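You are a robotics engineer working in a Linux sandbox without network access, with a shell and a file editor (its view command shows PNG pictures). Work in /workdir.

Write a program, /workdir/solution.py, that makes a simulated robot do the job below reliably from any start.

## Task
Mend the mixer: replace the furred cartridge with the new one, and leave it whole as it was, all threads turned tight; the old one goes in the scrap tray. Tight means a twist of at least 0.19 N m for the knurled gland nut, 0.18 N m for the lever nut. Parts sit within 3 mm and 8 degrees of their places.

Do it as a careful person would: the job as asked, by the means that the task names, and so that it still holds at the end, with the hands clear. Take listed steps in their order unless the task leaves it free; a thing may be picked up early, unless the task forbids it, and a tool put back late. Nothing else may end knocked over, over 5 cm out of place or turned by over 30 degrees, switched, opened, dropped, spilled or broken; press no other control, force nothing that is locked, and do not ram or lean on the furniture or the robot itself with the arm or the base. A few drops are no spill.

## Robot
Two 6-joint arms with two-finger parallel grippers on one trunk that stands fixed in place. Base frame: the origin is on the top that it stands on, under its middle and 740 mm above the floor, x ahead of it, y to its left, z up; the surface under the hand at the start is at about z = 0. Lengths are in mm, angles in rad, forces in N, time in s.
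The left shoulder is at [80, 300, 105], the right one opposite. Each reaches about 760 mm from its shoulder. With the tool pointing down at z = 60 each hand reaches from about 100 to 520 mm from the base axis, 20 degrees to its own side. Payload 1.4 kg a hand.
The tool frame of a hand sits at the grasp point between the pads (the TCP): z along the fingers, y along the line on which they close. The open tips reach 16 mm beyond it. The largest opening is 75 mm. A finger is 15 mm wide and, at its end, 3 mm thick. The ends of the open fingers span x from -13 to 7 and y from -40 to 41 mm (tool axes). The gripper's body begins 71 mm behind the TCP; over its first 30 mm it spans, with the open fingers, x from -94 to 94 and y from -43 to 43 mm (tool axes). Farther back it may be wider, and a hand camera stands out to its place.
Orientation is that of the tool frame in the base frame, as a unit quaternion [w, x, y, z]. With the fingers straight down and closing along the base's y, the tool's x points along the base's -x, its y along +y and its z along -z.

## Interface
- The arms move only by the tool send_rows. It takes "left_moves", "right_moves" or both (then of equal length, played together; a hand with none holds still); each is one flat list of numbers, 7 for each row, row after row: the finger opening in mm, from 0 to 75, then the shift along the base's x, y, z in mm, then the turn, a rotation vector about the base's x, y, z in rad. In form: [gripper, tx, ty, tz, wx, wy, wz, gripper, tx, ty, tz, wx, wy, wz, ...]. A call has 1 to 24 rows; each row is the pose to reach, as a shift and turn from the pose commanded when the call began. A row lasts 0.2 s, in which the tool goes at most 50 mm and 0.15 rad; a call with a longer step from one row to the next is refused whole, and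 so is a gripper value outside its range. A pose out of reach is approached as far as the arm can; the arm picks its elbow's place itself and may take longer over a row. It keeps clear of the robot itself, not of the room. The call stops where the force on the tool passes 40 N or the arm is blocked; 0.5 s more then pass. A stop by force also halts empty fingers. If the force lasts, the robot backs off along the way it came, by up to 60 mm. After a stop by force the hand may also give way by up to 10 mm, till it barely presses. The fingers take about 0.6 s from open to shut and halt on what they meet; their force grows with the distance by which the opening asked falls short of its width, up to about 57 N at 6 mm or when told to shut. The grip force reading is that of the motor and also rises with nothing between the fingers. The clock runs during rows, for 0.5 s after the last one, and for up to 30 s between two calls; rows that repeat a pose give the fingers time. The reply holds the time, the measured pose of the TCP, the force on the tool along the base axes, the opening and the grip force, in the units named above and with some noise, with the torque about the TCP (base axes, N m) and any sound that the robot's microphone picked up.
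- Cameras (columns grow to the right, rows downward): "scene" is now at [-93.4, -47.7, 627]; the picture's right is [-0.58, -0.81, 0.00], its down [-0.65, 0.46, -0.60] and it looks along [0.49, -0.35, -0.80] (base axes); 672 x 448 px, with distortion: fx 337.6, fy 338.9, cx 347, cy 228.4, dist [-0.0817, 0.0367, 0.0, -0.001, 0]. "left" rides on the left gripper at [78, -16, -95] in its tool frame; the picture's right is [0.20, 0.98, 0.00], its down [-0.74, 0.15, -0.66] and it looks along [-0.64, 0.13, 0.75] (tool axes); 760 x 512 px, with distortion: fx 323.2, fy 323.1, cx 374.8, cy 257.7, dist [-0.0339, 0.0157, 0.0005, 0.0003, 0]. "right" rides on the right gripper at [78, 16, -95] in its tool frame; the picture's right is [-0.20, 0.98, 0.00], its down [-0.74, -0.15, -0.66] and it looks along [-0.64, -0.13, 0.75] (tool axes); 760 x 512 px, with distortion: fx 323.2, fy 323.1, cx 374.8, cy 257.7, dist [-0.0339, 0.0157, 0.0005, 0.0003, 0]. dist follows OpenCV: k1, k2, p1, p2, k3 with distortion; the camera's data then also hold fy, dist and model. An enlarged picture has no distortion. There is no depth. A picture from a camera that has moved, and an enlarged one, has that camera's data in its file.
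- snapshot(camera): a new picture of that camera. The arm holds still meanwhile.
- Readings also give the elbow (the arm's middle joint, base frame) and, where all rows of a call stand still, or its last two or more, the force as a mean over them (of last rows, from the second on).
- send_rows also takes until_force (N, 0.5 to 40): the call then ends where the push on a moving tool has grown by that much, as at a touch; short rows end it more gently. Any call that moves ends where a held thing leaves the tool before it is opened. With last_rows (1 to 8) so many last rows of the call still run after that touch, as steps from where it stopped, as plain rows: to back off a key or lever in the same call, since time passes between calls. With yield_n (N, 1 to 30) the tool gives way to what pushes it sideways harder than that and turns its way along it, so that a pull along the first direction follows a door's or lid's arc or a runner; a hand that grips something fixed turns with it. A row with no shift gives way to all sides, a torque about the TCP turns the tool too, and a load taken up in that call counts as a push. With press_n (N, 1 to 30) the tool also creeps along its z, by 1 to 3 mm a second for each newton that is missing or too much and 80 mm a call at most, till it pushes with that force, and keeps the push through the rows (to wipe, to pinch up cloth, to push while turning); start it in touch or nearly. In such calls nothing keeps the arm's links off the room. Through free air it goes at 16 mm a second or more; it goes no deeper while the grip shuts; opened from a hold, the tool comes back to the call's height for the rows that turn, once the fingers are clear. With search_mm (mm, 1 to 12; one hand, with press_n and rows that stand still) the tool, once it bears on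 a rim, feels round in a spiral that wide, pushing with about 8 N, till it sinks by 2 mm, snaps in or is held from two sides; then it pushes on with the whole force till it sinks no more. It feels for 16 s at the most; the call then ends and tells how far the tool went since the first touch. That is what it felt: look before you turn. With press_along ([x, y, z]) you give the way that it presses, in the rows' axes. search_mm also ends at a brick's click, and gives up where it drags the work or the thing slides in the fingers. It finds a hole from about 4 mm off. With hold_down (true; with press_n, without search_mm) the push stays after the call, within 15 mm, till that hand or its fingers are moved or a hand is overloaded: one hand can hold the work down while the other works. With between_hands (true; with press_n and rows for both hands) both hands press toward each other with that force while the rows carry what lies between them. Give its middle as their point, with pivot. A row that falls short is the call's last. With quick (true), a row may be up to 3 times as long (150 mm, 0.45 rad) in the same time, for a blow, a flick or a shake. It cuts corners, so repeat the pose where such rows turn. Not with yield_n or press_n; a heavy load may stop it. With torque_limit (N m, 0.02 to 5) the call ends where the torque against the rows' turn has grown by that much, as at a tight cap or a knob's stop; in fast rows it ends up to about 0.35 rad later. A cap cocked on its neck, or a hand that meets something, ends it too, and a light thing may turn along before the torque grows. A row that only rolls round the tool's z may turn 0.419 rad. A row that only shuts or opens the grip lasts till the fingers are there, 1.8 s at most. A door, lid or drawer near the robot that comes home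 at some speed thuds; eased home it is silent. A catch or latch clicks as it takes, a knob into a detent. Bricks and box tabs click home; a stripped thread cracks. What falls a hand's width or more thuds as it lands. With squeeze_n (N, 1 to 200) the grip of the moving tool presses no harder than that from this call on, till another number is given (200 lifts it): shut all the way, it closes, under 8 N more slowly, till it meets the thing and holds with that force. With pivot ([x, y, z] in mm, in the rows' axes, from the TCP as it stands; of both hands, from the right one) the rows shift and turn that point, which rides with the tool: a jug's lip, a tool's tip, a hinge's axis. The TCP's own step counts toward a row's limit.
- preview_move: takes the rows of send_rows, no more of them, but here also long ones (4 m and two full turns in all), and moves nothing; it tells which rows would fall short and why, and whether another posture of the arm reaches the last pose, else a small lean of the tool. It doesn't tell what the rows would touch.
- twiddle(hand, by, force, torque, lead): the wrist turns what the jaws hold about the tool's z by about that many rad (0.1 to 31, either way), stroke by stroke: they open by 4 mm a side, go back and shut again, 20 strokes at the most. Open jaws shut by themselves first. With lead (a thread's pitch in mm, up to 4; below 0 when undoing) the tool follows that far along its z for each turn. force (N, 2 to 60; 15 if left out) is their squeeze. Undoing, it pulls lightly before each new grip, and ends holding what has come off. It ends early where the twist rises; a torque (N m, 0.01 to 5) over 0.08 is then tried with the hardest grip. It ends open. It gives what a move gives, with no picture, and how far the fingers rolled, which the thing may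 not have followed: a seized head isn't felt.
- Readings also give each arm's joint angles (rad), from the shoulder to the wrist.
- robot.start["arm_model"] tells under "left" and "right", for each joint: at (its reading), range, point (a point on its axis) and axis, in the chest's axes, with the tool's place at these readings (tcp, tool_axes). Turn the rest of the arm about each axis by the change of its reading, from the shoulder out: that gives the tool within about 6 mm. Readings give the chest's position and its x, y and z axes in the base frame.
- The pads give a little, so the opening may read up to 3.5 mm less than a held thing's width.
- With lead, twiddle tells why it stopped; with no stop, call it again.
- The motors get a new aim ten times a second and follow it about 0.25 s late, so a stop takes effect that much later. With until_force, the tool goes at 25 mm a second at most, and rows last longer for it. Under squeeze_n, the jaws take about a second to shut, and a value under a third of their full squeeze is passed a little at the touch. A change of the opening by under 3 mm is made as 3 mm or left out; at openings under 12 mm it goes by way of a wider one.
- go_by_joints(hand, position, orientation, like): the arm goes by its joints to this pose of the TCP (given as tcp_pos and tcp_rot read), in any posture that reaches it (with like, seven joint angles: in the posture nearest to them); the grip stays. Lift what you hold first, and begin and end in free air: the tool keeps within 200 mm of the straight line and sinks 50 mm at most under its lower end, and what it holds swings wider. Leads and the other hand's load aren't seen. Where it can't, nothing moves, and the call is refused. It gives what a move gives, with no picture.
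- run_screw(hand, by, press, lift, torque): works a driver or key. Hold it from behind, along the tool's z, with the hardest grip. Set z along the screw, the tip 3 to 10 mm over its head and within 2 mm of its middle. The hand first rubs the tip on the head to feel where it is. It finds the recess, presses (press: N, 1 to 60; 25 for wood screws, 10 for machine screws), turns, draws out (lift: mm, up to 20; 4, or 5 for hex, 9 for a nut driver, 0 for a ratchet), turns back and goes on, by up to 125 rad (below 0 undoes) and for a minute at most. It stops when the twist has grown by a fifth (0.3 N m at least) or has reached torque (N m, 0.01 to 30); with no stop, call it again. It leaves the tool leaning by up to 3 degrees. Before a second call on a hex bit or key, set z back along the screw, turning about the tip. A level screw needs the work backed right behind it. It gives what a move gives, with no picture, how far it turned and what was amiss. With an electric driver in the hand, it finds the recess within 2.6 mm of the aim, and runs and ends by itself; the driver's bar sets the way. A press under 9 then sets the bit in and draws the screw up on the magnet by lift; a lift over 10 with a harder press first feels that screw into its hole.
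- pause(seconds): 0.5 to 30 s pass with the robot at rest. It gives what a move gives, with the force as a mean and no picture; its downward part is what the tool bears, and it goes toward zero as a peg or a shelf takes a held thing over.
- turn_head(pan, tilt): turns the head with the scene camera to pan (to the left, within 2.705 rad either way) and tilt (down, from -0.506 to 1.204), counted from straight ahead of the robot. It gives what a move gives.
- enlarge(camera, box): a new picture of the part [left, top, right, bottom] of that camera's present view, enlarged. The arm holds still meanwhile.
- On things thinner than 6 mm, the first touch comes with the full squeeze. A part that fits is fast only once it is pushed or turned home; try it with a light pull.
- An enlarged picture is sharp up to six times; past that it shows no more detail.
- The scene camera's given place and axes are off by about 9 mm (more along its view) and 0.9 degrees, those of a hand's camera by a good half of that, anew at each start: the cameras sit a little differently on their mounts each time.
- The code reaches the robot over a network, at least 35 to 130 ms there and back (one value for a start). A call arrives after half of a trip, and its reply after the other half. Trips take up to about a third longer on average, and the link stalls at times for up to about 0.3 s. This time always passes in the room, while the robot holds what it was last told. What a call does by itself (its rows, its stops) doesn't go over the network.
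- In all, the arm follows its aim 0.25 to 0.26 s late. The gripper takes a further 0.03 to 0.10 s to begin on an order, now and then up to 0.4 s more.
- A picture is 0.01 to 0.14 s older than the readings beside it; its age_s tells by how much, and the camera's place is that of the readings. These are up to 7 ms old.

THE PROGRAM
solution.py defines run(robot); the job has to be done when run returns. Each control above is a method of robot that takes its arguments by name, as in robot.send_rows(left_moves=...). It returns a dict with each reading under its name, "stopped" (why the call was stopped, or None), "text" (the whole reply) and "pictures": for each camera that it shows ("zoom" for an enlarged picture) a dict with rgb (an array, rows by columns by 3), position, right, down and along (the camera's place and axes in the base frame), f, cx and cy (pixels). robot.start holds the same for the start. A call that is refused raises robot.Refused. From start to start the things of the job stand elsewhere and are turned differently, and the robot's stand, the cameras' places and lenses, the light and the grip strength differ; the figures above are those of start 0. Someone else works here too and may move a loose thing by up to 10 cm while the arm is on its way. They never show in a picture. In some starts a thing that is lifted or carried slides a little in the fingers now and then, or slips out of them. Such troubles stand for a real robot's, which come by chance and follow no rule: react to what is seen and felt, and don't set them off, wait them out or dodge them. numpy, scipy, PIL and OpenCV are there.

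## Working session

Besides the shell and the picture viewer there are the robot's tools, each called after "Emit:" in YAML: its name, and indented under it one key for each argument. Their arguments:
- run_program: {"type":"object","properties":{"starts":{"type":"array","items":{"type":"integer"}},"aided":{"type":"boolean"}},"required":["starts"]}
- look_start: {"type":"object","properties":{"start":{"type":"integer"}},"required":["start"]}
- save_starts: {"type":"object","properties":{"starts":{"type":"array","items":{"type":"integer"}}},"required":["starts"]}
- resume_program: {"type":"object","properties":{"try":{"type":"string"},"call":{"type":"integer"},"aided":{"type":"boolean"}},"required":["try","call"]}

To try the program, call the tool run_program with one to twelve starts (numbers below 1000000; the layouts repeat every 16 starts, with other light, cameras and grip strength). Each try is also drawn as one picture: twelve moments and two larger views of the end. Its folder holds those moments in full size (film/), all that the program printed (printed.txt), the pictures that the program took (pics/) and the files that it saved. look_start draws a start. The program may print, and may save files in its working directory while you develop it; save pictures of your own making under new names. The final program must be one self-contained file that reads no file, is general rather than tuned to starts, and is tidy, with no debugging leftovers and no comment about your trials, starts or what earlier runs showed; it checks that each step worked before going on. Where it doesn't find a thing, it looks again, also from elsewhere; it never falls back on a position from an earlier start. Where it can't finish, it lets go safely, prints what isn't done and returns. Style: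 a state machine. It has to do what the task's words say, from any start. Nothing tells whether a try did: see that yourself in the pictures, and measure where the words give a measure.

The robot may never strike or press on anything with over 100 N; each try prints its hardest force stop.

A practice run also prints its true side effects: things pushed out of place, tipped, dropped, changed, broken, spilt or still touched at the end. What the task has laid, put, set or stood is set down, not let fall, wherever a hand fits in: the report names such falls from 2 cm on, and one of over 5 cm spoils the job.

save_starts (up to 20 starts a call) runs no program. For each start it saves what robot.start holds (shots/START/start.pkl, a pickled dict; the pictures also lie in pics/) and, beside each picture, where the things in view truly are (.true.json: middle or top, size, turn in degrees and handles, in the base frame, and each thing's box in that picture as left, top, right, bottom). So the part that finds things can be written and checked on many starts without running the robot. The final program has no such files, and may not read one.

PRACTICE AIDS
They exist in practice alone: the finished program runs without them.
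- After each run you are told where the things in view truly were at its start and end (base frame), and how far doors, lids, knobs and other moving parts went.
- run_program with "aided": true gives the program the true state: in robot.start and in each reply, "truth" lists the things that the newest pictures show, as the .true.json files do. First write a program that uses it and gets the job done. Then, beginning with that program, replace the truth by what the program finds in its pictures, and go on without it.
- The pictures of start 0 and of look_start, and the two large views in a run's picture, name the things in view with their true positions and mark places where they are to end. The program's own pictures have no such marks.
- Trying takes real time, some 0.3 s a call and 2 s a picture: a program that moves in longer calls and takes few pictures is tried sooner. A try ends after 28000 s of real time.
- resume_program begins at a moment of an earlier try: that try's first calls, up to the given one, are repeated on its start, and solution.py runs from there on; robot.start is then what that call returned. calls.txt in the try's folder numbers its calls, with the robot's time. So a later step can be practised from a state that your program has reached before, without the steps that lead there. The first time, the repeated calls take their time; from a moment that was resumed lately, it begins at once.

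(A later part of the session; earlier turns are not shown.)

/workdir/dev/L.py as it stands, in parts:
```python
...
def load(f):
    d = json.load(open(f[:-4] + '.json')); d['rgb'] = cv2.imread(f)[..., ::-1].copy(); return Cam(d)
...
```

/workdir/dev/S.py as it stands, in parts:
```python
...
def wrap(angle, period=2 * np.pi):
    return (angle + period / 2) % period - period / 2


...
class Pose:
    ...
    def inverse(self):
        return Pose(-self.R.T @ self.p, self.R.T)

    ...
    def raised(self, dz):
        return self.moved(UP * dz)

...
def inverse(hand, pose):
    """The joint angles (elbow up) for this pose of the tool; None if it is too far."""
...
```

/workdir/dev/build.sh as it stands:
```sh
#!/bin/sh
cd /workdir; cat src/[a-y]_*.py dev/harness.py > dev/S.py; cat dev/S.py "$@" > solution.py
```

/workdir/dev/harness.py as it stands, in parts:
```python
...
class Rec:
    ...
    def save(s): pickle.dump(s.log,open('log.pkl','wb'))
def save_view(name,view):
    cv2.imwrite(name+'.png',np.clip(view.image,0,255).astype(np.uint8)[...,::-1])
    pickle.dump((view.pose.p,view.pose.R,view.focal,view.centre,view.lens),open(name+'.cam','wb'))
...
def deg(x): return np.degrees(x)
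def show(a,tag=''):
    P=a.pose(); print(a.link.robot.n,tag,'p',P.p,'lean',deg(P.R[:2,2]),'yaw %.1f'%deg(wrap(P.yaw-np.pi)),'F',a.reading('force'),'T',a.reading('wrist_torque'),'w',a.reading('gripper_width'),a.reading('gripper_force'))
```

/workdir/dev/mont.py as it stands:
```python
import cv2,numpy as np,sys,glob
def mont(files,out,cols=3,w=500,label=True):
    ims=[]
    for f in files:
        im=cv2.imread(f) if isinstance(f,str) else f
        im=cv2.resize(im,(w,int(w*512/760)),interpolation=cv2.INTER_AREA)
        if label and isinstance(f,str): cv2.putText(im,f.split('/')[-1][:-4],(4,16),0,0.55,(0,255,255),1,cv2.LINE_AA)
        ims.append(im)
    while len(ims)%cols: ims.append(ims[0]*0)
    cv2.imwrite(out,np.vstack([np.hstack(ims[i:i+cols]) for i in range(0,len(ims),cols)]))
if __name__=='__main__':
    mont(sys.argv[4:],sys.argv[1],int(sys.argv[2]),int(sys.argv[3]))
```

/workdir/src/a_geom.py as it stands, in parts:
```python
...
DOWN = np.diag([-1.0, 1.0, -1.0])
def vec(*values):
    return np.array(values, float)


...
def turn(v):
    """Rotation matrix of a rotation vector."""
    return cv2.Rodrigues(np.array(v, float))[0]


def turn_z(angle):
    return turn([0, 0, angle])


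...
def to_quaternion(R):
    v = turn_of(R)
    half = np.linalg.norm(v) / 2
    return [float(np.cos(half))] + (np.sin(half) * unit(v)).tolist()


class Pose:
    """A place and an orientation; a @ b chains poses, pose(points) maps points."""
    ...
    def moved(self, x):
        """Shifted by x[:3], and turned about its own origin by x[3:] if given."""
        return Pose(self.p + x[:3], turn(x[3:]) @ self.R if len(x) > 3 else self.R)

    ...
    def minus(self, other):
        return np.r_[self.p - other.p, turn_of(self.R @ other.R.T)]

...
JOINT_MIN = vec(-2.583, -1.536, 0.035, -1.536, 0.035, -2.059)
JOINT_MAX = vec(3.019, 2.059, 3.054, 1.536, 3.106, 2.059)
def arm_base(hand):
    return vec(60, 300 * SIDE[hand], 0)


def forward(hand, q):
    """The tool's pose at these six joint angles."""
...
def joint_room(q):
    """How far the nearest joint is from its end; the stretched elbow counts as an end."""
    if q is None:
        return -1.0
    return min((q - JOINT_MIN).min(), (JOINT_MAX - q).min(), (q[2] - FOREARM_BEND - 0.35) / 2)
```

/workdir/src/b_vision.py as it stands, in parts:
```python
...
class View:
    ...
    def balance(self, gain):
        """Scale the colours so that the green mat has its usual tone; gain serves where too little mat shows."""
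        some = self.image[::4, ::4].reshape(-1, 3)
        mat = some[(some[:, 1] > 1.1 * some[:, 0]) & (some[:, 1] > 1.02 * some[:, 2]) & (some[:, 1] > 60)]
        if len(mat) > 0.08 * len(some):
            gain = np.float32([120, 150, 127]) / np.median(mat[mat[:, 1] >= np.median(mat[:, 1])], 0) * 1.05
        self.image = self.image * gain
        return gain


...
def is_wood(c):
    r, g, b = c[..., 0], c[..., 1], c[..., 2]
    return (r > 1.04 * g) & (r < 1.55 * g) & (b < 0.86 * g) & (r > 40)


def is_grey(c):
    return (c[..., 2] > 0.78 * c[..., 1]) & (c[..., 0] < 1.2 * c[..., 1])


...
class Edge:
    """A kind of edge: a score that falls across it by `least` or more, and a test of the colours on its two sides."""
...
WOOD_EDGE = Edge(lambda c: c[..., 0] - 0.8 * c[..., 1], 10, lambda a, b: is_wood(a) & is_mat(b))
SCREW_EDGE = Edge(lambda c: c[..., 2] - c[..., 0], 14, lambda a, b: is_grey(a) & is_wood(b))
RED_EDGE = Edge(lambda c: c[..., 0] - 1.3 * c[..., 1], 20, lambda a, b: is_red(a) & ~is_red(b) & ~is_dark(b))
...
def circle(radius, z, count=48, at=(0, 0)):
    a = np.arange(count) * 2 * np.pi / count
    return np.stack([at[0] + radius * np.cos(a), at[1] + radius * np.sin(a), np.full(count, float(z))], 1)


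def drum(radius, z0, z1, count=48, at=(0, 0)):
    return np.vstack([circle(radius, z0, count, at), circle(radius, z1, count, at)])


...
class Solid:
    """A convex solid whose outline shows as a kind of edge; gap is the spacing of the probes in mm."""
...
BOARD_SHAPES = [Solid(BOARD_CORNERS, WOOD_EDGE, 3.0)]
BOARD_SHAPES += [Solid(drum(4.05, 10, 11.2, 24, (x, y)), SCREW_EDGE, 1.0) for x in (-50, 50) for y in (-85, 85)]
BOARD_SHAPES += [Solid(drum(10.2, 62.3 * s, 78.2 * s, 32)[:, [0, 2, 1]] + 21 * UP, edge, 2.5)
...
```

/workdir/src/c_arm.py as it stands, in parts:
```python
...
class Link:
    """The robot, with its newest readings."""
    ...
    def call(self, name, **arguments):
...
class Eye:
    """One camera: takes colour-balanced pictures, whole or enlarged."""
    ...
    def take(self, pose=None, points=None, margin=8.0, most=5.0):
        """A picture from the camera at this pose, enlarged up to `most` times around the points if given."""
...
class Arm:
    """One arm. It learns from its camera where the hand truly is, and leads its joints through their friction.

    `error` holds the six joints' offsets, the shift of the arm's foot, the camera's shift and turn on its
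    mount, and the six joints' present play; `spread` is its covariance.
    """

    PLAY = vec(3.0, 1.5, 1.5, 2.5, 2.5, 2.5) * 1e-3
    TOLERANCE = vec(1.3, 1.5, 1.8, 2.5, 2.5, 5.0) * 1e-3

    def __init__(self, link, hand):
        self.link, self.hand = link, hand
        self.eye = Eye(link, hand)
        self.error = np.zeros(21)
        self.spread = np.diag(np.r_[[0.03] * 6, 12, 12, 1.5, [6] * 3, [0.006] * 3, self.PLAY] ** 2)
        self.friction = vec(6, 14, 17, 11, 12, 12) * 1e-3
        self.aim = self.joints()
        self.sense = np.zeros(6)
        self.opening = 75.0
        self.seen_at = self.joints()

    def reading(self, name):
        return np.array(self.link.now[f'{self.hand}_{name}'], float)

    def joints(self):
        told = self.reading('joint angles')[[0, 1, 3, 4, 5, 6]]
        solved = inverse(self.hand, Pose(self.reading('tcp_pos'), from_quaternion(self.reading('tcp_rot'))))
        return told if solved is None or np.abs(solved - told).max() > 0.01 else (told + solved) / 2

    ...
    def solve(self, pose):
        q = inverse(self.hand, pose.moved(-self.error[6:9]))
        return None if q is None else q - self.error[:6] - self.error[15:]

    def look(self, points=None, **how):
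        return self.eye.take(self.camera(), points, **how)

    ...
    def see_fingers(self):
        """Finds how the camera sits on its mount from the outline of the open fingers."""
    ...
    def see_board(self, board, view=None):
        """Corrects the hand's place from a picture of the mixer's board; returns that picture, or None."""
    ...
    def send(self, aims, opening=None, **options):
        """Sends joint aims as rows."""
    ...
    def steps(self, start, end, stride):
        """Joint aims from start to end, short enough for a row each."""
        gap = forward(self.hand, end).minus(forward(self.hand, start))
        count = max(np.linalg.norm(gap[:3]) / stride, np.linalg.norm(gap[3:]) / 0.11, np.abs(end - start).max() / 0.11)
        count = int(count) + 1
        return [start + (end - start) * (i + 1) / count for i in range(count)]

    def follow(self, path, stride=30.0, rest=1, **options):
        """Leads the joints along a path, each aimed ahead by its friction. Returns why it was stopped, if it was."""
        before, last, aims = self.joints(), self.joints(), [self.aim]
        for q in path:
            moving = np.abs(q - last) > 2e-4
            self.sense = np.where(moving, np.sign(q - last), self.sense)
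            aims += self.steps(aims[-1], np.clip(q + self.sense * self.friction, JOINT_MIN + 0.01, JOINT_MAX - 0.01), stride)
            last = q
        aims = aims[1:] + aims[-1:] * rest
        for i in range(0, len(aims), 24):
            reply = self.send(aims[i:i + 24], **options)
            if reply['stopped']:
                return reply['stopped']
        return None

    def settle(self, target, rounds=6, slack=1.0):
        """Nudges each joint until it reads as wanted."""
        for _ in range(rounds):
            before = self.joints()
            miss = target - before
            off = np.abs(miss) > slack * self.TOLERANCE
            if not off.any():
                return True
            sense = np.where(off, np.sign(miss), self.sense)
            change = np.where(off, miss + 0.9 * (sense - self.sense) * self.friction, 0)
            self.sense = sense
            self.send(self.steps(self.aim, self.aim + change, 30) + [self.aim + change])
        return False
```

View /workdir/pics/m.png

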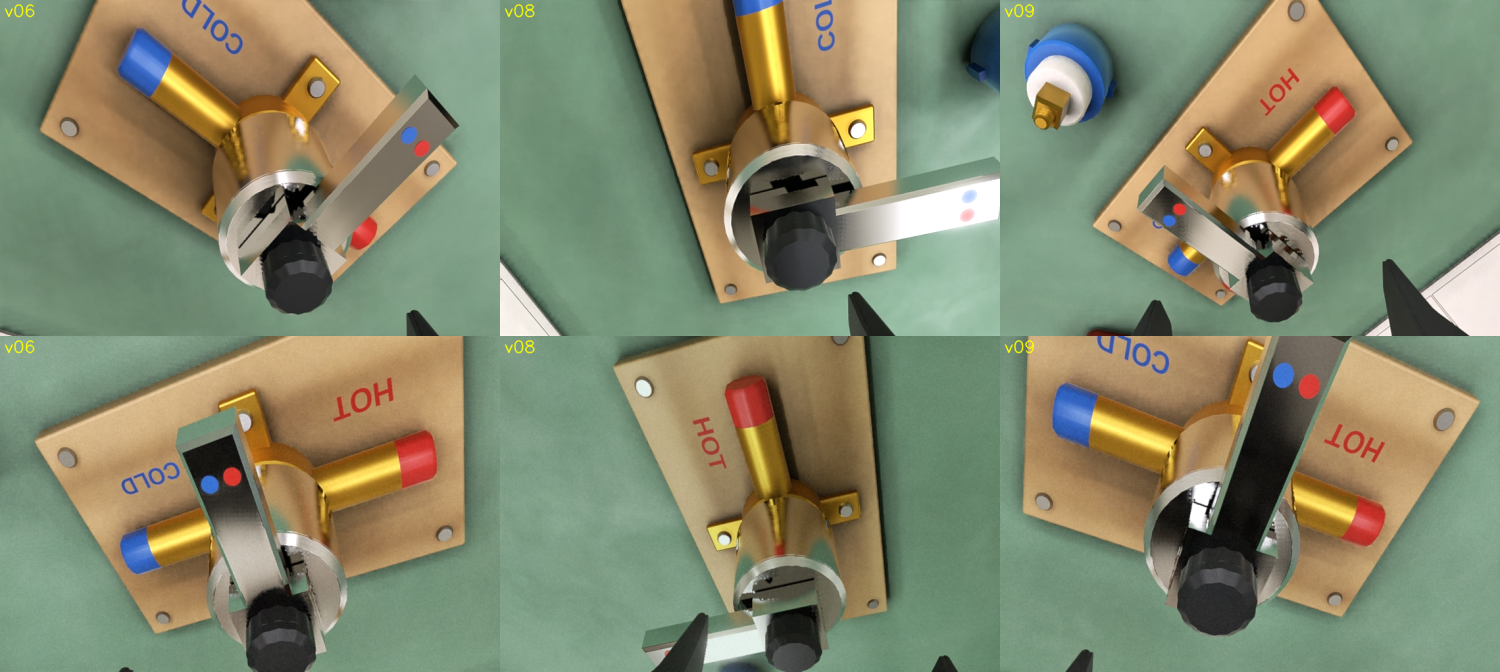

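```bash
cd /workdir; sed -i 's/np.float32(\[120, 150, 127\])/np.float32([113, 150, 123])/' src/b_vision.py
cat > dev/e2.py <<'EOF'
def run(robot):
    robot=Rec(robot); link=Link(robot); h='right'; a=Arm(link,h)
    rng=np.random.default_rng(1); out=[]
    q0=a.solve(Pose([300,-300,120],DOWN)); a.follow([q0]); a.sense[:]=0
    F=a.friction
    for k in range(90):
        q=q0+rng.uniform(-1,1,6)*0.012; A=[1.2,1.6,2.0,2.6,3.2][k%5]; mode=k//30
        dec=[[1,1,1,1,.9,.8,.7,.6,.5,.4,0],[1,1,.85,.7,.55,0],[1,1,1,1,1,1,.5,0]][mode]
        b=a.joints()
        a.send([q+F*A*d*(-1)**i for i,d in enumerate(dec)]); out.append(('d',mode,A,q-b,a.joints()-q))
    a.send([q0])
    for k in range(80):
        b=a.joints(); n=[1,2][k%2]; amp=np.where(q0>b,1,-1)*F*rng.uniform(.7,2.2,6)
        a.send([b+amp]*n+[b]); out.append(('p',n,amp,a.joints()-b))
    pickle.dump(out,open('out.pkl','wb')); robot.save()
EOF
dev/build.sh dev/e2.py
```

```text
(no output)
```

Emit:
run_program:
  starts: [0,3]
  aided: true

```text
start 0: the program crashed; ended at 8 s after 4 calls; force stops 0; side effects: none; picture: runs/007_start0/film.png
truly, at the start (base frame, mm): new cartridge middle [136.0, -95.0, 45.0], turned -165.0 degrees; chrome sleeve middle [250.0, -80.0, 69.0], turned -90.0 degrees; mixer lever middle [222.0, -80.0, 108.0], turned -90.0 degrees; lever nut middle [250.0, -80.0, 124.0], turned -90.0 degrees; scrap tray top [318.0, -307.0, 4.0], turned 112.0 degrees; scrap tray middle [318.0, -307.0, 13.0], turned 112.0 degrees; leaflet middle [544.0, -32.0, 133.0], turned -84.0 degrees
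truly, at the end (base frame, mm): new cartridge middle [136.0, -95.0, 45.0], turned -165.0 degrees; chrome sleeve middle [250.0, -80.0, 69.0], turned -90.0 degrees; mixer lever middle [222.0, -80.0, 108.0], turned -90.0 degrees; lever nut middle [250.0, -80.0, 124.0], turned -90.0 degrees; scrap tray top [318.0, -307.0, 4.0], turned 112.0 degrees; scrap tray middle [318.0, -307.0, 13.0], turned 112.0 degrees; leaflet middle [544.0, -32.0, 133.0], turned -84.0 degrees
Traceback (most recent call last):
  File "solution.py", line 387, in call
    reply = getattr(self.robot, name)(**arguments)
  File "solution.py", line 581, in f
    r=getattr(s.r,name)(**kw); s.keep(name,kw,r)
Refused: row 2 steps farther than a row can; nothing moved

During handling of the above exception, another exception occurred:

Traceback (most recent call last):
  File "solution.py", line 610, in run
    a.send([q+F*A*d*(-1)**i for i,d in enumerate(dec)]); out.append(('d',mode,A,q-b,a.joints()-q))
    ~~~~~~^^^^^^^^^^^^^^^^^^^^^^^^^^^^^^^^^^^^^^^^^^^^^
  File "solution.py", line 528, in send
    reply = self.link.call('send_rows', **{f'{self.hand}_moves': rows.tolist()}, **options)
  File "solution.py", line 389, in call
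    raise Trouble(f'{name} was refused: {refusal}')
<run_path>.Trouble: send_rows was refused: row 2 steps farther than a row can; nothing moved

start 3: the program crashed; ended at 7 s after 4 calls; force stops 0; side effects: none; picture: runs/007_start3/film.png
truly, at the start (base frame, mm): new cartridge middle [460.0, -189.0, 45.0], turned -152.0 degrees; chrome sleeve middle [300.0, -130.0, 69.0], turned -90.0 degrees; mixer lever middle [272.0, -130.0, 108.0], turned -90.0 degrees; lever nut middle [300.0, -130.0, 124.0], turned -90.0 degrees; scrap tray top [376.0, -364.0, 4.0], turned 61.0 degrees; scrap tray middle [376.0, -364.0, 13.0], turned 61.0 degrees; leaflet middle [616.0, -116.0, 133.0], turned -91.0 degrees
truly, at the end (base frame, mm): new cartridge middle [460.0, -189.0, 45.0], turned -152.0 degrees; chrome sleeve middle [300.0, -130.0, 69.0], turned -90.0 degrees; mixer lever middle [272.0, -130.0, 108.0], turned -90.0 degrees; lever nut middle [300.0, -130.0, 124.0], turned -90.0 degrees; scrap tray top [376.0, -364.0, 4.0], turned 61.0 degrees; scrap tray middle [376.0, -364.0, 13.0], turned 61.0 degrees; leaflet middle [616.0, -116.0, 133.0], turned -91.0 degrees
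Traceback (most recent call last):
  File "solution.py", line 387, in call
    reply = getattr(self.robot, name)(**arguments)
  File "solution.py", line 581, in f
    r=getattr(s.r,name)(**kw); s.keep(name,kw,r)
Refused: row 2 steps farther than a row can; nothing moved

During handling of the above exception, another exception occurred:

Traceback (most recent call last):
  File "solution.py", line 610, in run
    a.send([q+F*A*d*(-1)**i for i,d in enumerate(dec)]); out.append(('d',mode,A,q-b,a.joints()-q))
    ~~~~~~^^^^^^^^^^^^^^^^^^^^^^^^^^^^^^^^^^^^^^^^^^^^^
  File "solution.py", line 528, in send
    reply = self.link.call('send_rows', **{f'{self.hand}_moves': rows.tolist()}, **options)
  File "solution.py", line 389, in call
    raise Trouble(f'{name} was refused: {refusal}')
<run_path>.Trouble: send_rows was refused: row 2 steps farther than a row can; nothing moved
```

```bash
cd /workdir; python3 - <<'EOF'
import pickle,numpy as np,cv2
np.set_printoptions(precision=1,suppress=True,linewidth=200)
im=np.full((600,1500,3),255,np.uint8)
for ri,run in enumerate(('007_start0','007_start3')):
    o=pickle.load(open(f'runs/{run}/out.pkl','rb'))
    for mode in range(3):
        for A in [1.2,1.6,2.0,2.6,3.2]:
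            e=np.array([x[4] for x in o if x[0]=='d' and x[1]==mode and x[2]==A])*1000
            print(run,mode,A,e.mean(0),e.std(0))
    for x in o:
        if x[0]=='p':
            for j in range(6): cv2.circle(im,(int(125+250*j+x[2][j]*3000),int(150+300*ri-x[3][j]*6000)),2,(255,0,0) if x[1]==1 else (0,0,255),-1)
    for j in range(6):
        for k in(-30,-20,-10,0,10,20,30): cv2.line(im,(125+250*j+3*k,145+300*ri),(125+250*j+3*k,155+300*ri),(0,0,0),1)
        for k in(-20,-10,10,20): cv2.line(im,(120+250*j,150+300*ri+6*k),(130+250*j,150+300*ri+6*k),(0,0,0),1)
cv2.imwrite('pics/a.png',im)
EOF
```

```text
Traceback (most recent call last):
  File "<stdin>", line 5, in <module>
FileNotFoundError: [Errno 2] No such file or directory: 'runs/007_start0/out.pkl'
```

View /workdir/pics/a.png

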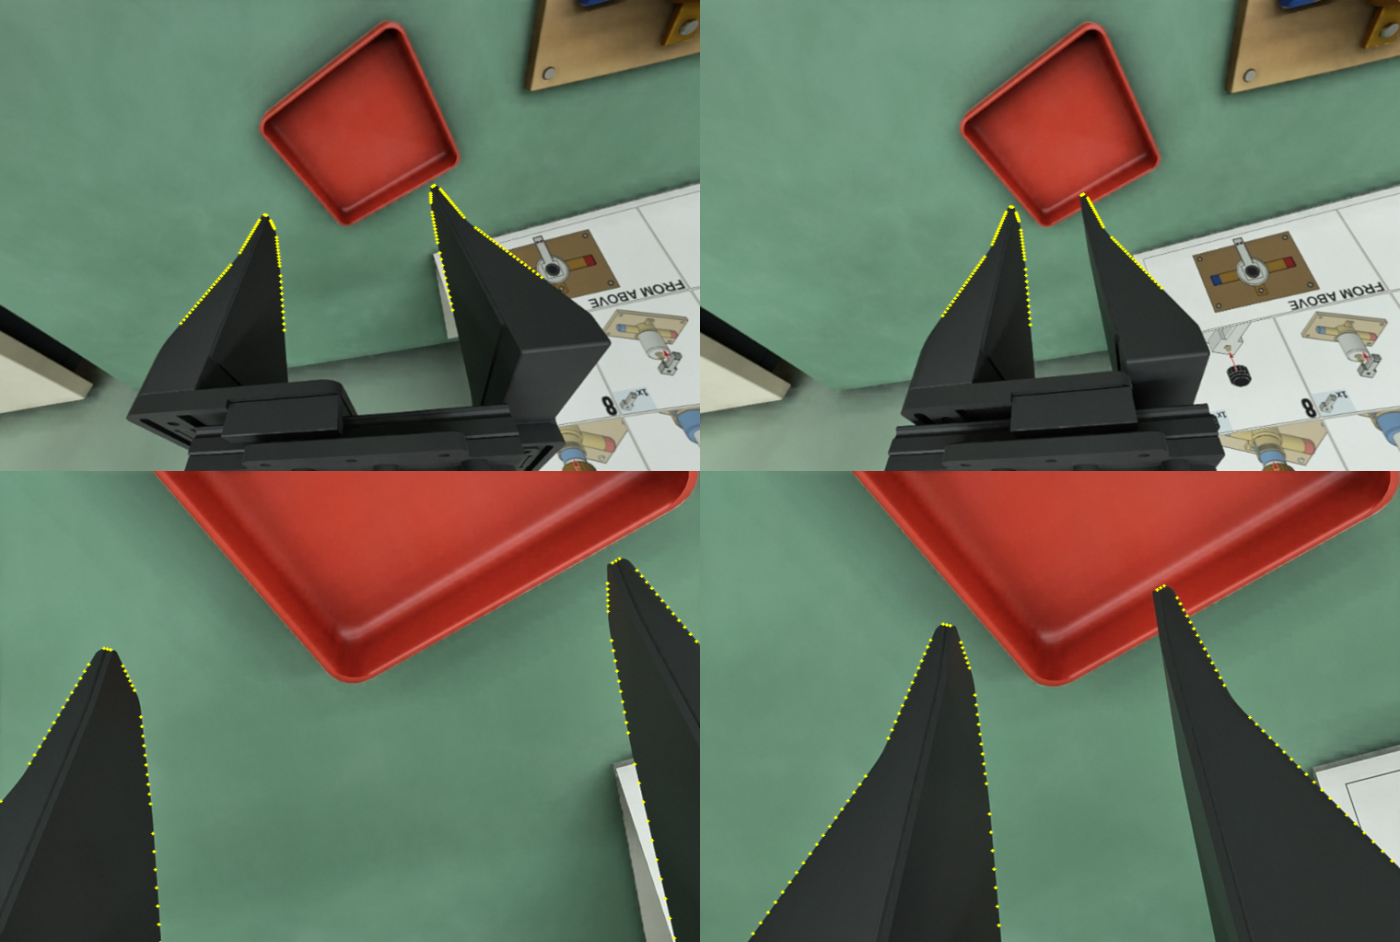

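```bash
cd /workdir; sed -i 's/F=a.friction$/F=a.friction; FS=F*[1,1,-1,1,1,1]/; s/q+F\*A\*d/q+FS*A*d/; s/a.send(\[b+amp\]\*n+\[b\])/a.send([b+amp]*n+[b],quick=True)/; s/for i,d in enumerate(dec)\])/for i,d in enumerate(dec)],quick=True)/' dev/e2.py; dev/build.sh dev/e2.py
cat > dev/an2.py <<'EOF'
import pickle,numpy as np,cv2,sys
np.set_printoptions(precision=1,suppress=True,linewidth=200)
im=np.full((600,1500,3),255,np.uint8)
for ri,run in enumerate(sys.argv[1:]):
    o=pickle.load(open(f'runs/{run}/out.pkl','rb'))
    for mode in range(3):
        for A in [1.2,1.6,2.0,2.6,3.2]:
            e=np.array([x[4] for x in o if x[0]=='d' and x[1]==mode and x[2]==A])*1000
            print(run,mode,A,e.mean(0),e.std(0))
    for x in o:
        if x[0]=='p':
            for j in range(6): cv2.circle(im,(int(125+250*j+x[2][j]*3000),int(150+300*ri-x[3][j]*6000)),2,(255,0,0) if x[1]==1 else (0,0,255),-1)
    for j in range(6):
        for k in(-30,-20,-10,0,10,20,30): cv2.line(im,(125+250*j+3*k,145+300*ri),(125+250*j+3*k,155+300*ri),(0,0,0),1)
        for k in(-20,-10,10,20): cv2.line(im,(120+250*j,150+300*ri+6*k),(130+250*j,150+300*ri+6*k),(0,0,0),1)
cv2.imwrite('pics/a.png',im)
EOF
```

```text
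(no output)
```

Emit:
run_program:
  starts: [0,3]
  aided: true

```text
start 0: the program ran to its end; ended at 306 s after 172 calls; force stops 0; side effects: none; picture: runs/008_start0/film.png
truly, at the start (base frame, mm): new cartridge middle [136.0, -95.0, 45.0], turned -165.0 degrees; chrome sleeve middle [250.0, -80.0, 69.0], turned -90.0 degrees; mixer lever middle [222.0, -80.0, 108.0], turned -90.0 degrees; lever nut middle [250.0, -80.0, 124.0], turned -90.0 degrees; scrap tray top [318.0, -307.0, 4.0], turned 112.0 degrees; scrap tray middle [318.0, -307.0, 13.0], turned 112.0 degrees; leaflet middle [544.0, -32.0, 133.0], turned -84.0 degrees
truly, at the end (base frame, mm): new cartridge middle [136.0, -95.0, 45.0], turned -165.0 degrees; chrome sleeve middle [250.0, -80.0, 69.0], turned -90.0 degrees; mixer lever middle [222.0, -80.0, 108.0], turned -90.0 degrees; lever nut middle [250.0, -80.0, 124.0], turned -90.0 degrees; scrap tray top [318.0, -307.0, 4.0], turned 112.0 degrees; scrap tray middle [318.0, -307.0, 13.0], turned 112.0 degrees; leaflet middle [544.0, -32.0, 133.0], turned -84.0 degrees

start 3: the program ran to its end; ended at 290 s after 172 calls; force stops 0; side effects: none; picture: runs/008_start3/film.png
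truly, at the start (base frame, mm): new cartridge middle [460.0, -189.0, 45.0], turned -152.0 degrees; chrome sleeve middle [300.0, -130.0, 69.0], turned -90.0 degrees; mixer lever middle [272.0, -130.0, 108.0], turned -90.0 degrees; lever nut middle [300.0, -130.0, 124.0], turned -90.0 degrees; scrap tray top [376.0, -364.0, 4.0], turned 61.0 degrees; scrap tray middle [376.0, -364.0, 13.0], turned 61.0 degrees; leaflet middle [616.0, -116.0, 133.0], turned -91.0 degrees
truly, at the end (base frame, mm): new cartridge middle [460.0, -189.0, 45.0], turned -152.0 degrees; chrome sleeve middle [300.0, -130.0, 69.0], turned -90.0 degrees; mixer lever middle [272.0, -130.0, 108.0], turned -90.0 degrees; lever nut middle [300.0, -130.0, 124.0], turned -90.0 degrees; scrap tray top [376.0, -364.0, 4.0], turned 61.0 degrees; scrap tray middle [376.0, -364.0, 13.0], turned 61.0 degrees; leaflet middle [616.0, -116.0, 133.0], turned -91.0 degrees
```

```bash
cd /workdir; python3 dev/an2.py 008_start0 008_start3 | cut -c10-
```

```text
0 0 1.2 [-0.6  1.2  6.5 -2.9  3.1 -1.2] [2.6 7.8 6.3 3.4 3.3 3.4]
0 0 1.6 [ 0.5  0.3  4.4 -0.8  2.1 -2.2] [2.7 5.4 1.7 2.9 4.8 2.6]
0 0 2.0 [-1.4 -1.5  0.7 -0.7  2.1 -0.2] [1.8 4.4 4.3 2.2 2.5 1.8]
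0 0 2.6 [-1.   1.3  1.9 -0.6  2.3  0.5] [1.6 3.7 1.5 1.  2.7 2.3]
0 0 3.2 [-0.6  3.5  4.7 -1.9  1.5  0.2] [1.  2.9 0.7 1.5 2.6 1. ]
0 1 1.2 [ 2.8  3.1  2.  -0.9  8.1 -0.9] [2.6 6.3 5.8 3.5 4.4 3.5]
0 1 1.6 [-1.1  7.3 -1.   1.3  4.7  0.4] [3.1 6.9 2.1 2.5 5.  2.6]
0 1 2.0 [ 1.1  2.1  6.1 -0.7  4.4  1.3] [2.3 5.4 3.  3.5 4.7 4.7]
0 1 2.6 [1.7 5.2 1.  0.4 2.9 2. ] [1.9 4.6 1.8 1.4 4.2 3.8]
0 1 3.2 [ 0.9  2.8  2.9 -0.   4.3  4.2] [2.2 3.1 2.  1.3 2.9 2.5]
0 2 1.2 [ 0.3  1.2  5.1  0.2  3.6 -2.8] [3.  7.  4.5 3.6 6.4 1.8]
0 2 1.6 [ 0.4 -0.1  6.3  1.1  2.6 -1.6] [2.7 6.6 2.9 2.1 4.7 1.5]
0 2 2.0 [ 1.4  1.3 -0.3 -0.2  0.6  1.8] [1.6 5.2 3.  2.7 4.  3.5]
0 2 2.6 [ 1.2  0.2  5.2 -1.2  2.6  1.1] [2.3 1.7 3.  1.7 2.4 1.2]
0 2 3.2 [ 2.4  1.5  6.2 -1.2  2.8  1.4] [2.  2.1 3.  1.9 1.6 1.9]
3 0 1.2 [ 1.8  2.6  3.9 -1.8  2.7  1.9] [2.8 7.9 4.9 3.7 3.9 4.5]
3 0 1.6 [2.6 2.1 1.8 0.3 0.8 0. ] [2.2 6.9 3.2 5.8 4.6 3.8]
3 0 2.0 [-1.5  0.4  0.   0.3  1.   1.2] [2.7 4.2 2.2 4.1 2.7 4.2]
3 0 2.6 [1.  1.9 1.3 1.3 1.7 2. ] [3.  4.  1.8 2.2 1.8 3.3]
3 0 3.2 [ 0.6  2.8  5.3 -2.2  1.6  2.1] [2.3 1.4 2.6 2.5 1.6 0.9]
3 1 1.2 [ 3.8  2.9  0.9 -1.   5.7 -1.1] [3.5 6.9 4.5 4.9 5.2 3.9]
3 1 1.6 [-1.1  6.6 -2.8  1.6  2.5 -0.6] [4.  6.1 3.1 6.6 4.8 4.4]
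3 1 2.0 [ 1.4  1.8  5.2 -0.1  3.   0.9] [2.4 5.4 1.4 4.6 4.6 3.8]
3 1 2.6 [ 2.6  5.  -1.1  1.9  1.9  1.3] [2.5 3.9 1.5 2.2 2.3 4.3]
3 1 3.2 [0.2 4.  0.7 0.6 3.6 4.5] [3.2 1.3 3.1 2.4 2.4 3.5]
3 2 1.2 [ 0.5  1.   4.8  0.6  2.5 -3.6] [3.8 6.2 6.5 4.3 5.  1.8]
3 2 1.6 [ 2.3 -0.3  4.5  2.   2.7 -3.1] [3.9 5.1 1.8 4.1 4.3 1.5]
3 2 2.0 [ 2.7  0.6 -0.3  0.2  0.8  1.8] [3.  3.3 1.  3.8 3.7 2.7]
3 2 2.6 [ 1.  -0.5  5.8  0.6  1.7  1.9] [1.8 1.7 2.3 2.6 1.6 2.3]
3 2 3.2 [ 2.5  0.8  6.7 -2.   2.2  2.6] [2.4 2.  2.8 2.7 1.4 1.1]
```

View /workdir/pics/a.png

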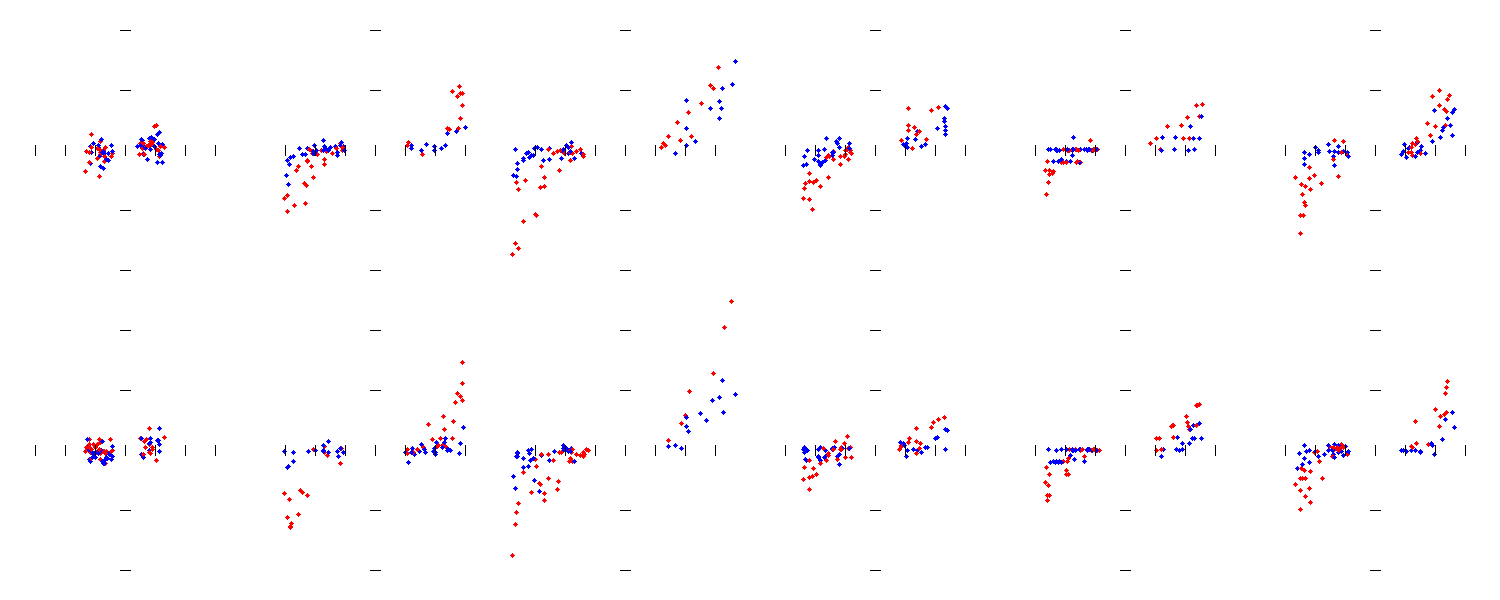

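```bash
cd /workdir; python3 - <<'EOF'
import re
s=open('src/c_arm.py').read()
i=s.index('    def settle(self, target')
s=s[:i]+'''    def settle(self, target, within=0.5, lean=0.008, point=(0, 0, 0), rounds=8):
        """Pulses the joints toward their targets until a point of the tool is within so many mm of its place."""
        goal = forward(self.hand, target)
        for left in range(rounds, -1, -1):
            before = self.joints()
            here = forward(self.hand, before)
            there = np.linalg.norm(here(point) - goal(point)) < within and np.linalg.norm(here.minus(goal)[3:]) < lean
            if there or not left:
                break
            miss = target - before
            off = np.abs(miss) > self.TOLERANCE * min(within / 0.5, 2)
            off[np.argmax(np.abs(miss) / self.TOLERANCE)] = True
            side, joint = (miss > 0).astype(int), np.arange(6)
            push = np.where(off, np.sign(miss) * self.breakaway[side, joint] + miss * 1.1, self.bias())
            pulse = np.clip(before + push, JOINT_MIN + 0.005, JOINT_MAX - 0.005)
            self.send(self.steps(self.aim, pulse, 45) + [pulse] + self.steps(pulse, target + self.bias(), 45))
            short = (target - self.joints()) * np.sign(miss)
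            self.breakaway[side, joint] += np.where(off, np.clip(0.6 * short, -0.004, 0.004), 0)
            self.breakaway = np.clip(self.breakaway, -0.5 * self.FRICTION, 3 * self.FRICTION)
        if self.sense.any():
            if left == rounds:
                self.send(self.steps(self.aim, before + self.bias(), 45))
            self.sense = np.zeros(6)
        return there

    def bias(self):
        """The middle of each joint's dead band."""
        return (self.breakaway[1] - self.breakaway[0]) / 2

    def resume_aim(self):
        """Makes the commanded pose known again after the robot has led the arm itself."""
        q = self.joints()
        pose = forward(self.hand, q)
        self.link.call('go_by_joints', hand=self.hand, position=pose.p.tolist(), orientation=to_quaternion(pose.R))
        self.aim, self.sense = q, np.zeros(6)

    def grip(self, opening, **options):
        self.send([self.aim], opening, **options)
        return float(self.reading('gripper_width'))
'''
s=s.replace("        self.friction = vec(6, 14, 17, 11, 12, 12) * 1e-3\n","        self.breakaway = np.array([self.FRICTION, self.FRICTION]) * 1.2\n")
s=s.replace("    TOLERANCE = vec(1.3, 1.5, 1.8, 2.5, 2.5, 5.0) * 1e-3\n","    FRICTION = vec(6, 14, 16, 10, 13, 11) * 1e-3\n    TOLERANCE = vec(1.0, 1.2, 1.4, 1.8, 2.0, 4.0) * 1e-3\n")
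s=s.replace("np.clip(q + self.sense * self.friction, JOINT_MIN + 0.01, JOINT_MAX - 0.01)","np.clip(q + self.bias() + self.sense * self.FRICTION, JOINT_MIN + 0.01, JOINT_MAX - 0.01)")
open('src/c_arm.py','w').write(s)
s=open('src/b_vision.py').read()
s=s.replace("Solid(drum(4.05, 10, 11.2, 24, (x, y)), SCREW_EDGE, 1.0)","Solid(circle(3.7, 11.5, 24, (x, y)), SCREW_EDGE, 1.0)")
s=s.replace("SCREW_EDGE = Edge(lambda c: c[..., 2] - c[..., 0], 14, lambda a, b: is_grey(a) & is_wood(b))","SCREW_EDGE = Edge(lambda c: c[..., 2] - 0.6 * c[..., 0], 10, lambda a, b: is_grey(a) & (b[..., 2] < 0.86 * b[..., 1]))")
open('src/b_vision.py','w').write(s)
EOF
cat >> dev/harness.py <<'EOF'
def dump_state(link,name,**objs):
    st={}
    for k,o in objs.items():
        st[k]=({a:b for a,b in o.__dict__.items() if a not in('link','eye','fit')} if isinstance(o,Arm) else (o.p,o.R) if isinstance(o,Pose) else o)
    pickle.dump(st,open(name+'.state','wb')); print('STATE',name,'call',link.robot.n)
EOF
cat > dev/x0.py <<'EOF'
class X:
    def __init__(s,robot,state=None,whole=None):
        s.robot=Rec(robot)
        if state:
            s.robot.start=dict(robot.start); s.robot.start['pictures']={k:robot.snapshot(camera=k)['pictures'][k] for k in('scene','left','right')}
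            if 'right_tcp_pos' not in robot.start: s.robot.start.update({k:v for k,v in robot.pause(seconds=0.5).items() if k!='pictures'})
        s.link=Link(s.robot); s.k=0
        if state:
            st=pickle.loads(base64.b64decode(state)); s.board=Pose(*st['board']); s.a=Arm(s.link,st['a']['hand']); s.a.__dict__.update(st['a'])
        else:
            t=[x for x in s.robot.truth if x['name']=='chrome sleeve'][0]
            s.board=Pose(t['centre'][:2]+[0],turn_z(np.radians(t['yaw']+90)))
            s.a=Arm(s.link,'left' if s.board.p[1]>50 else 'right')
        d=s.board.p-arm_base(s.a.hand); s.az=np.arctan2(d[1],d[0]); s.scene=Eye(s.link,'scene')
    def P(s,back,side,z,roll=0,pitch=0,lean=0):
        R=turn_z(s.az+roll); return Pose(s.board.p+R@vec(-back,side,z),R@turn([lean,pitch,0])@DOWN)
    def T(s,x,y,z,yaw,pitch=0): return Pose([x,y,z],turn_z(yaw)@turn([0,pitch,0])@DOWN)
    def line(s,T,stride=20,fine=True,**kw):
        a=s.a; A=a.pose(); d=T.minus(A); n=int(max(np.linalg.norm(d[:3])/stride,np.linalg.norm(d[3:])/.1))+1
        qs=[a.solve(A.moved(d*(i+1)/n)) for i in range(n)]
        room=min(joint_room(q) for q in qs)
        if room<0.03: print('ROOM',room)
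        r=a.follow(qs,**kw)
        if fine and not r: k=s.robot.n; ok=a.settle(qs[-1]); print('   settle',ok,s.robot.n-k,a.pose().minus(T)*[1,1,1,57,57,57])
        return r
    def servo(s,T,n=2):
        a=s.a
        for i in range(n):
            b=a.pose(); a.see_board(s.board); e=a.pose().minus(T); print('   servo',e*[1,1,1,57,57,57],a.fit.count)
            if np.linalg.norm(e[:3])<0.6: break
            a.settle(a.solve(T))
    def calib(s):
        a=s.a; a.follow([a.solve(Pose(a.pose().p+[-20,0,45],turn([0,-.3,0])@DOWN))]); a.see_fingers()
        for T in(s.P(30,0,185,0,-.3),s.P(20,0,180,-.9,-.3),s.P(20,0,180,.9,-.3),s.P(0,0,165,0,-.15)):
            a.follow([a.solve(T)],rest=2); a.see_board(s.board)
    def pic(s,name,pts=None,most=5):
        v=s.a.look(pts,most=most); save_view(name,v); return v
    def spic(s,name,pts):
        v=s.scene.take(None,pts,most=7); save_view(name,v); return v
    def stack(s,z0,z1,r=32): return s.board(drum(r,z0,z1,12))
    def truth(s):
        for t in s.robot.truth:
            if t['name'] not in('leaflet','scrap tray','body wash bottle'): print('  T',t['name'],t['centre'],t['size'],t['yaw'],t['tilt'],t['foot_top_z'])
    def state(s,name): dump_state(s.link,name,a=s.a,board=s.board); s.robot.save()
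EOF
cat > dev/e3.py <<'EOF'
def run(robot):
    x=X(robot); a=x.a; x.calib()
    T=x.P(0,0,155); x.line(T); x.servo(T); x.pic('a0',x.stack(95,135))
    a.grip(45)
    T=x.P(0,0,135); x.line(T); x.servo(T); x.pic('a1',x.stack(95,135)); x.state('s1')
    a.grip(0,squeeze_n=20); show(a,'gripped'); x.pic('a2',x.stack(95,135))
    for i in range(3):
        r=x.link.call('twiddle',hand=a.hand,by=-6.3,force=30,lead=-1.5); show(a,'tw'); x.pic('b%d'%i,x.stack(95,135)); x.truth()
        if a.reading('gripper_force')>5: break
    x.state('s2')
EOF
dev/build.sh dev/x0.py dev/e3.py
```

```text
(no output)
```

Emit:
run_program:
  starts: [0]
  aided: true

```text
start 0: the program ran to its end; ended at 92 s after 36 calls; force stops 0; side effects: mx lever is still touched; mx knob is still touched; picture: runs/009_start0/film.png
truly, at the start (base frame, mm): new cartridge middle [136.0, -95.0, 45.0], turned -165.0 degrees; chrome sleeve middle [250.0, -80.0, 69.0], turned -90.0 degrees; mixer lever middle [222.0, -80.0, 108.0], turned -90.0 degrees; lever nut middle [250.0, -80.0, 124.0], turned -90.0 degrees; scrap tray top [318.0, -307.0, 4.0], turned 112.0 degrees; scrap tray middle [318.0, -307.0, 13.0], turned 112.0 degrees; leaflet middle [544.0, -32.0, 133.0], turned -84.0 degrees
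truly, at the end (base frame, mm): new cartridge middle [136.0, -95.0, 45.0], turned -165.0 degrees; chrome sleeve middle [250.0, -80.0, 69.0], turned -90.0 degrees; mixer lever middle [222.0, -80.0, 108.0], turned -91.0 degrees; lever nut middle [250.0, -80.0, 125.0], turned 9.0 degrees; scrap tray top [318.0, -307.0, 4.0], turned 112.0 degrees; scrap tray middle [318.0, -307.0, 13.0], turned 112.0 degrees; leaflet middle [544.0, -32.0, 133.0], turned -84.0 degrees
   settle False 8 [-0.27 -0.55 -0.14 -0.17  0.07  0.01]
   servo [ 0.57  0.35 -0.17 -0.08 -0.03 -0.02] [130   0   6   8  23   9   9]
   servo [ 0.39  0.25 -0.48 -0.23  0.09 -0.04] [134   0   7  10  22   9   9]
   settle True 1 [-0.12 -0.17 -0.39  0.06 -0.05  0.04]
   servo [ 0.23 -0.27 -0.45 -0.01 -0.01  0.02] [121   0   8   9  20   7   8]
STATE s1 call 32
33 gripped p [249.24 -79.61 134.61] lean [-0.12  0.13] yaw 49.2 F [ 0.5 -1.  -0.1] T [0.08 0.04 0.  ] w 25.2 16.7
   [35] twiddle the arm has no room for the strokes ['fingers rolled: -1.815', 'strokes: 6', 'stopped: the arm has no room for the strokes']
35 tw p [246.71 -79.75 134.07] lean [ 0.94 -0.47] yaw 177.2 F [2.3 4.  2.6] T [-0.22  0.03 -0.06] w 24.8 27.3
  T new cartridge [136.0, -95.0, 45.0] [40.0, 35.0, 89.0] -165.0 0 [0.0, 89.0]
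  T chrome sleeve [250.0, -80.0, 69.0] [57.0, 57.0, 58.0] -90.0 0 [40.0, 98.0]
  T mixer lever [222.0, -80.0, 108.0] [30.0, 87.0, 17.0] -91.0 0 [100.0, 117.0]
  T lever nut [250.0, -80.0, 125.0] [26.0, 26.0, 16.0] 9.0 0 [117.0, 133.0]
STATE s2 call 36
```

```bash
cd /workdir; python3 dev/mont.py pics/m.png 3 500 runs/009_start0/a[012].png runs/009_start0/b0.png runs/009_start0/film/0[69]*.png; python3 - <<'EOF'
import pickle
log=pickle.load(open('/workdir/runs/009_start0/log.pkl','rb'))
print([l[3]['text'] for l in log if l[1]=='twiddle'][0])
EOF
tail -5 runs/009_start0/calls.txt
```

```text
clock: 91.7
left_tcp_pos: [396.9, 294.0, 117.8]
left_tcp_rot: [-0.003, -0.002, 1.0, -0.005]
left_force: [-0.1, 0.5, 0.6]
left_wrist_torque: [-0.02, 0.0, 0.0]
left_gripper_width: 75.0
left_gripper_force: 0.0
left_joint angles: [0.01, 0.431, 0.0, 1.328, 1.388, 1.56, 0.014]
left_elbow: [189.9, 298.8, 345.1]
right_tcp_pos: [249.5, -72.7, 139.8]
right_tcp_rot: [0.001, 0.999, -0.03, 0.028]
right_force: [2.3, 4.0, 2.6]
right_wrist_torque: [-0.22, 0.03, -0.06]
right_gripper_width: 24.8
right_gripper_force: 27.3
right_joint angles: [1.037, -0.024, 0.0, 1.803, 1.337, 1.621, -2.047]
right_elbow: [66.9, -288.1, 368.8]
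chest position: [0.0, -0.1, 104.9]
chest axes: [[1.0, 0.0, 0.0], [0.0, 1.0, 0.0], [0.0, 0.0, 1.0]]
head pan, tilt: [-0.621, 0.923]
fingers rolled: -1.815
strokes: 6
stopped: the arm has no room for the strokes
32 38.4 s enlarge
33 40.6 s send_rows
34 40.8 s enlarge
35 91.7 s twiddle
36 91.8 s enlarge
```

View /workdir/pics/m.png

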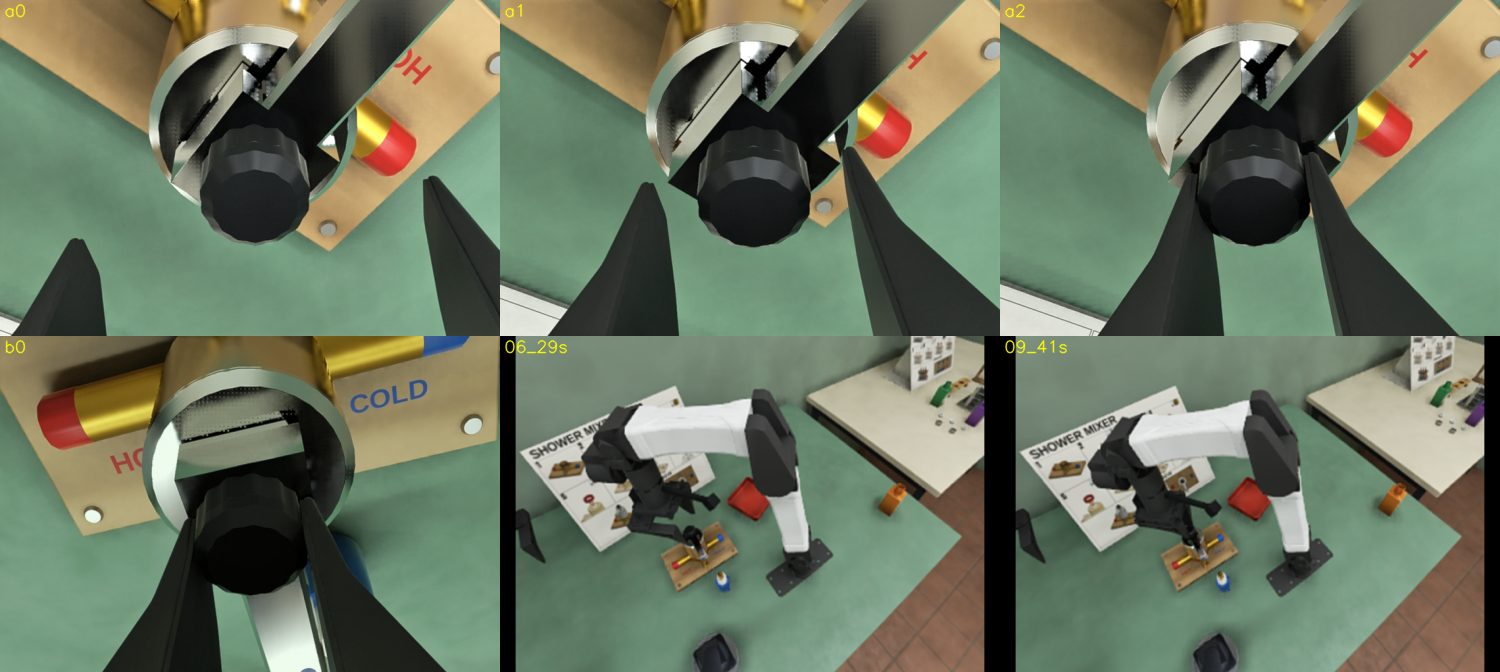

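```bash
cd /workdir; cat > dev/build.sh <<'EOF'
#!/bin/sh
# usage: [STATE=file] build.sh files...
cd /workdir; cat src/[a-y]_*.py dev/harness.py > dev/S.py; cat dev/S.py "$@" > solution.py
if [ -n "$STATE" ]; then echo "STATE='$(base64 -w0 $STATE)'" >> solution.py; else echo "STATE=None" >> solution.py; fi
EOF
cat >> dev/x0.py <<'EOF'
    def arc(s,angle,dz=0,**kw):
        a=s.a; A=a.pose(); n=int(abs(angle)/.1)+1; y=wrap(A.yaw-np.pi)
        qs=[a.solve(s.T(*s.board.p[:2],A.p[2]+dz*(i+1)/n,y+angle*(i+1)/n)) for i in range(n)]
        return a.follow(qs,**kw)
    def twist(s,step,n,tag=''):
        a=s.a; o=[]
        for i in range(n):
            aim=forward(a.hand,a.aim); q=inverse(a.hand,Pose(aim.p,turn(-aim.R[:,2]*step)@aim.R))
            a.send([q]*4); o.append((round(deg(wrap(a.pose().yaw-np.pi)),1),round((a.aim-a.joints())[5]*1000),float(a.reading('wrist_torque')[2])))
        print(tag,' '.join('%s/%s/%s'%t for t in o))
    def yaw_of(s,name): 
        s.link.call('snapshot',camera=s.a.hand); return [(t['centre'],t['yaw'],t['tilt']) for t in s.robot.truth if t['name']==name]
EOF
cat > dev/e3.py <<'EOF'
def run(robot):
    x=X(robot,STATE); a=x.a
    x.arc(-1.0); x.servo(x.P(0,0,135,-1.0)); a.grip(0,squeeze_n=40); show(a)
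    x.twist(0.02,14); print(x.yaw_of('lever nut'))
    x.arc(1.6,0.5); show(a); print(x.yaw_of('lever nut'))
    for i in range(8):
        z=a.pose().p[2]
        x.line(a.pose().raised(4),fine=False); show(a,'pull'); print(x.yaw_of('lever nut'))
        if a.pose().p[2]>z+2.5: break
        a.settle(a.solve(a.pose()),rounds=0); a.grip(38); x.arc(-2.0); a.settle(a.solve(x.P(0,0,135+i*0.5,-1.0))); a.grip(0,squeeze_n=30)
        x.arc(2.0,0.7); show(a,'turned'); print(x.yaw_of('lever nut'))
    x.pic('a2',x.stack(95,135)); x.state('s2')
EOF
STATE=runs/009_start0/s1.state dev/build.sh dev/x0.py dev/e3.py
```

```text
(no output)
```

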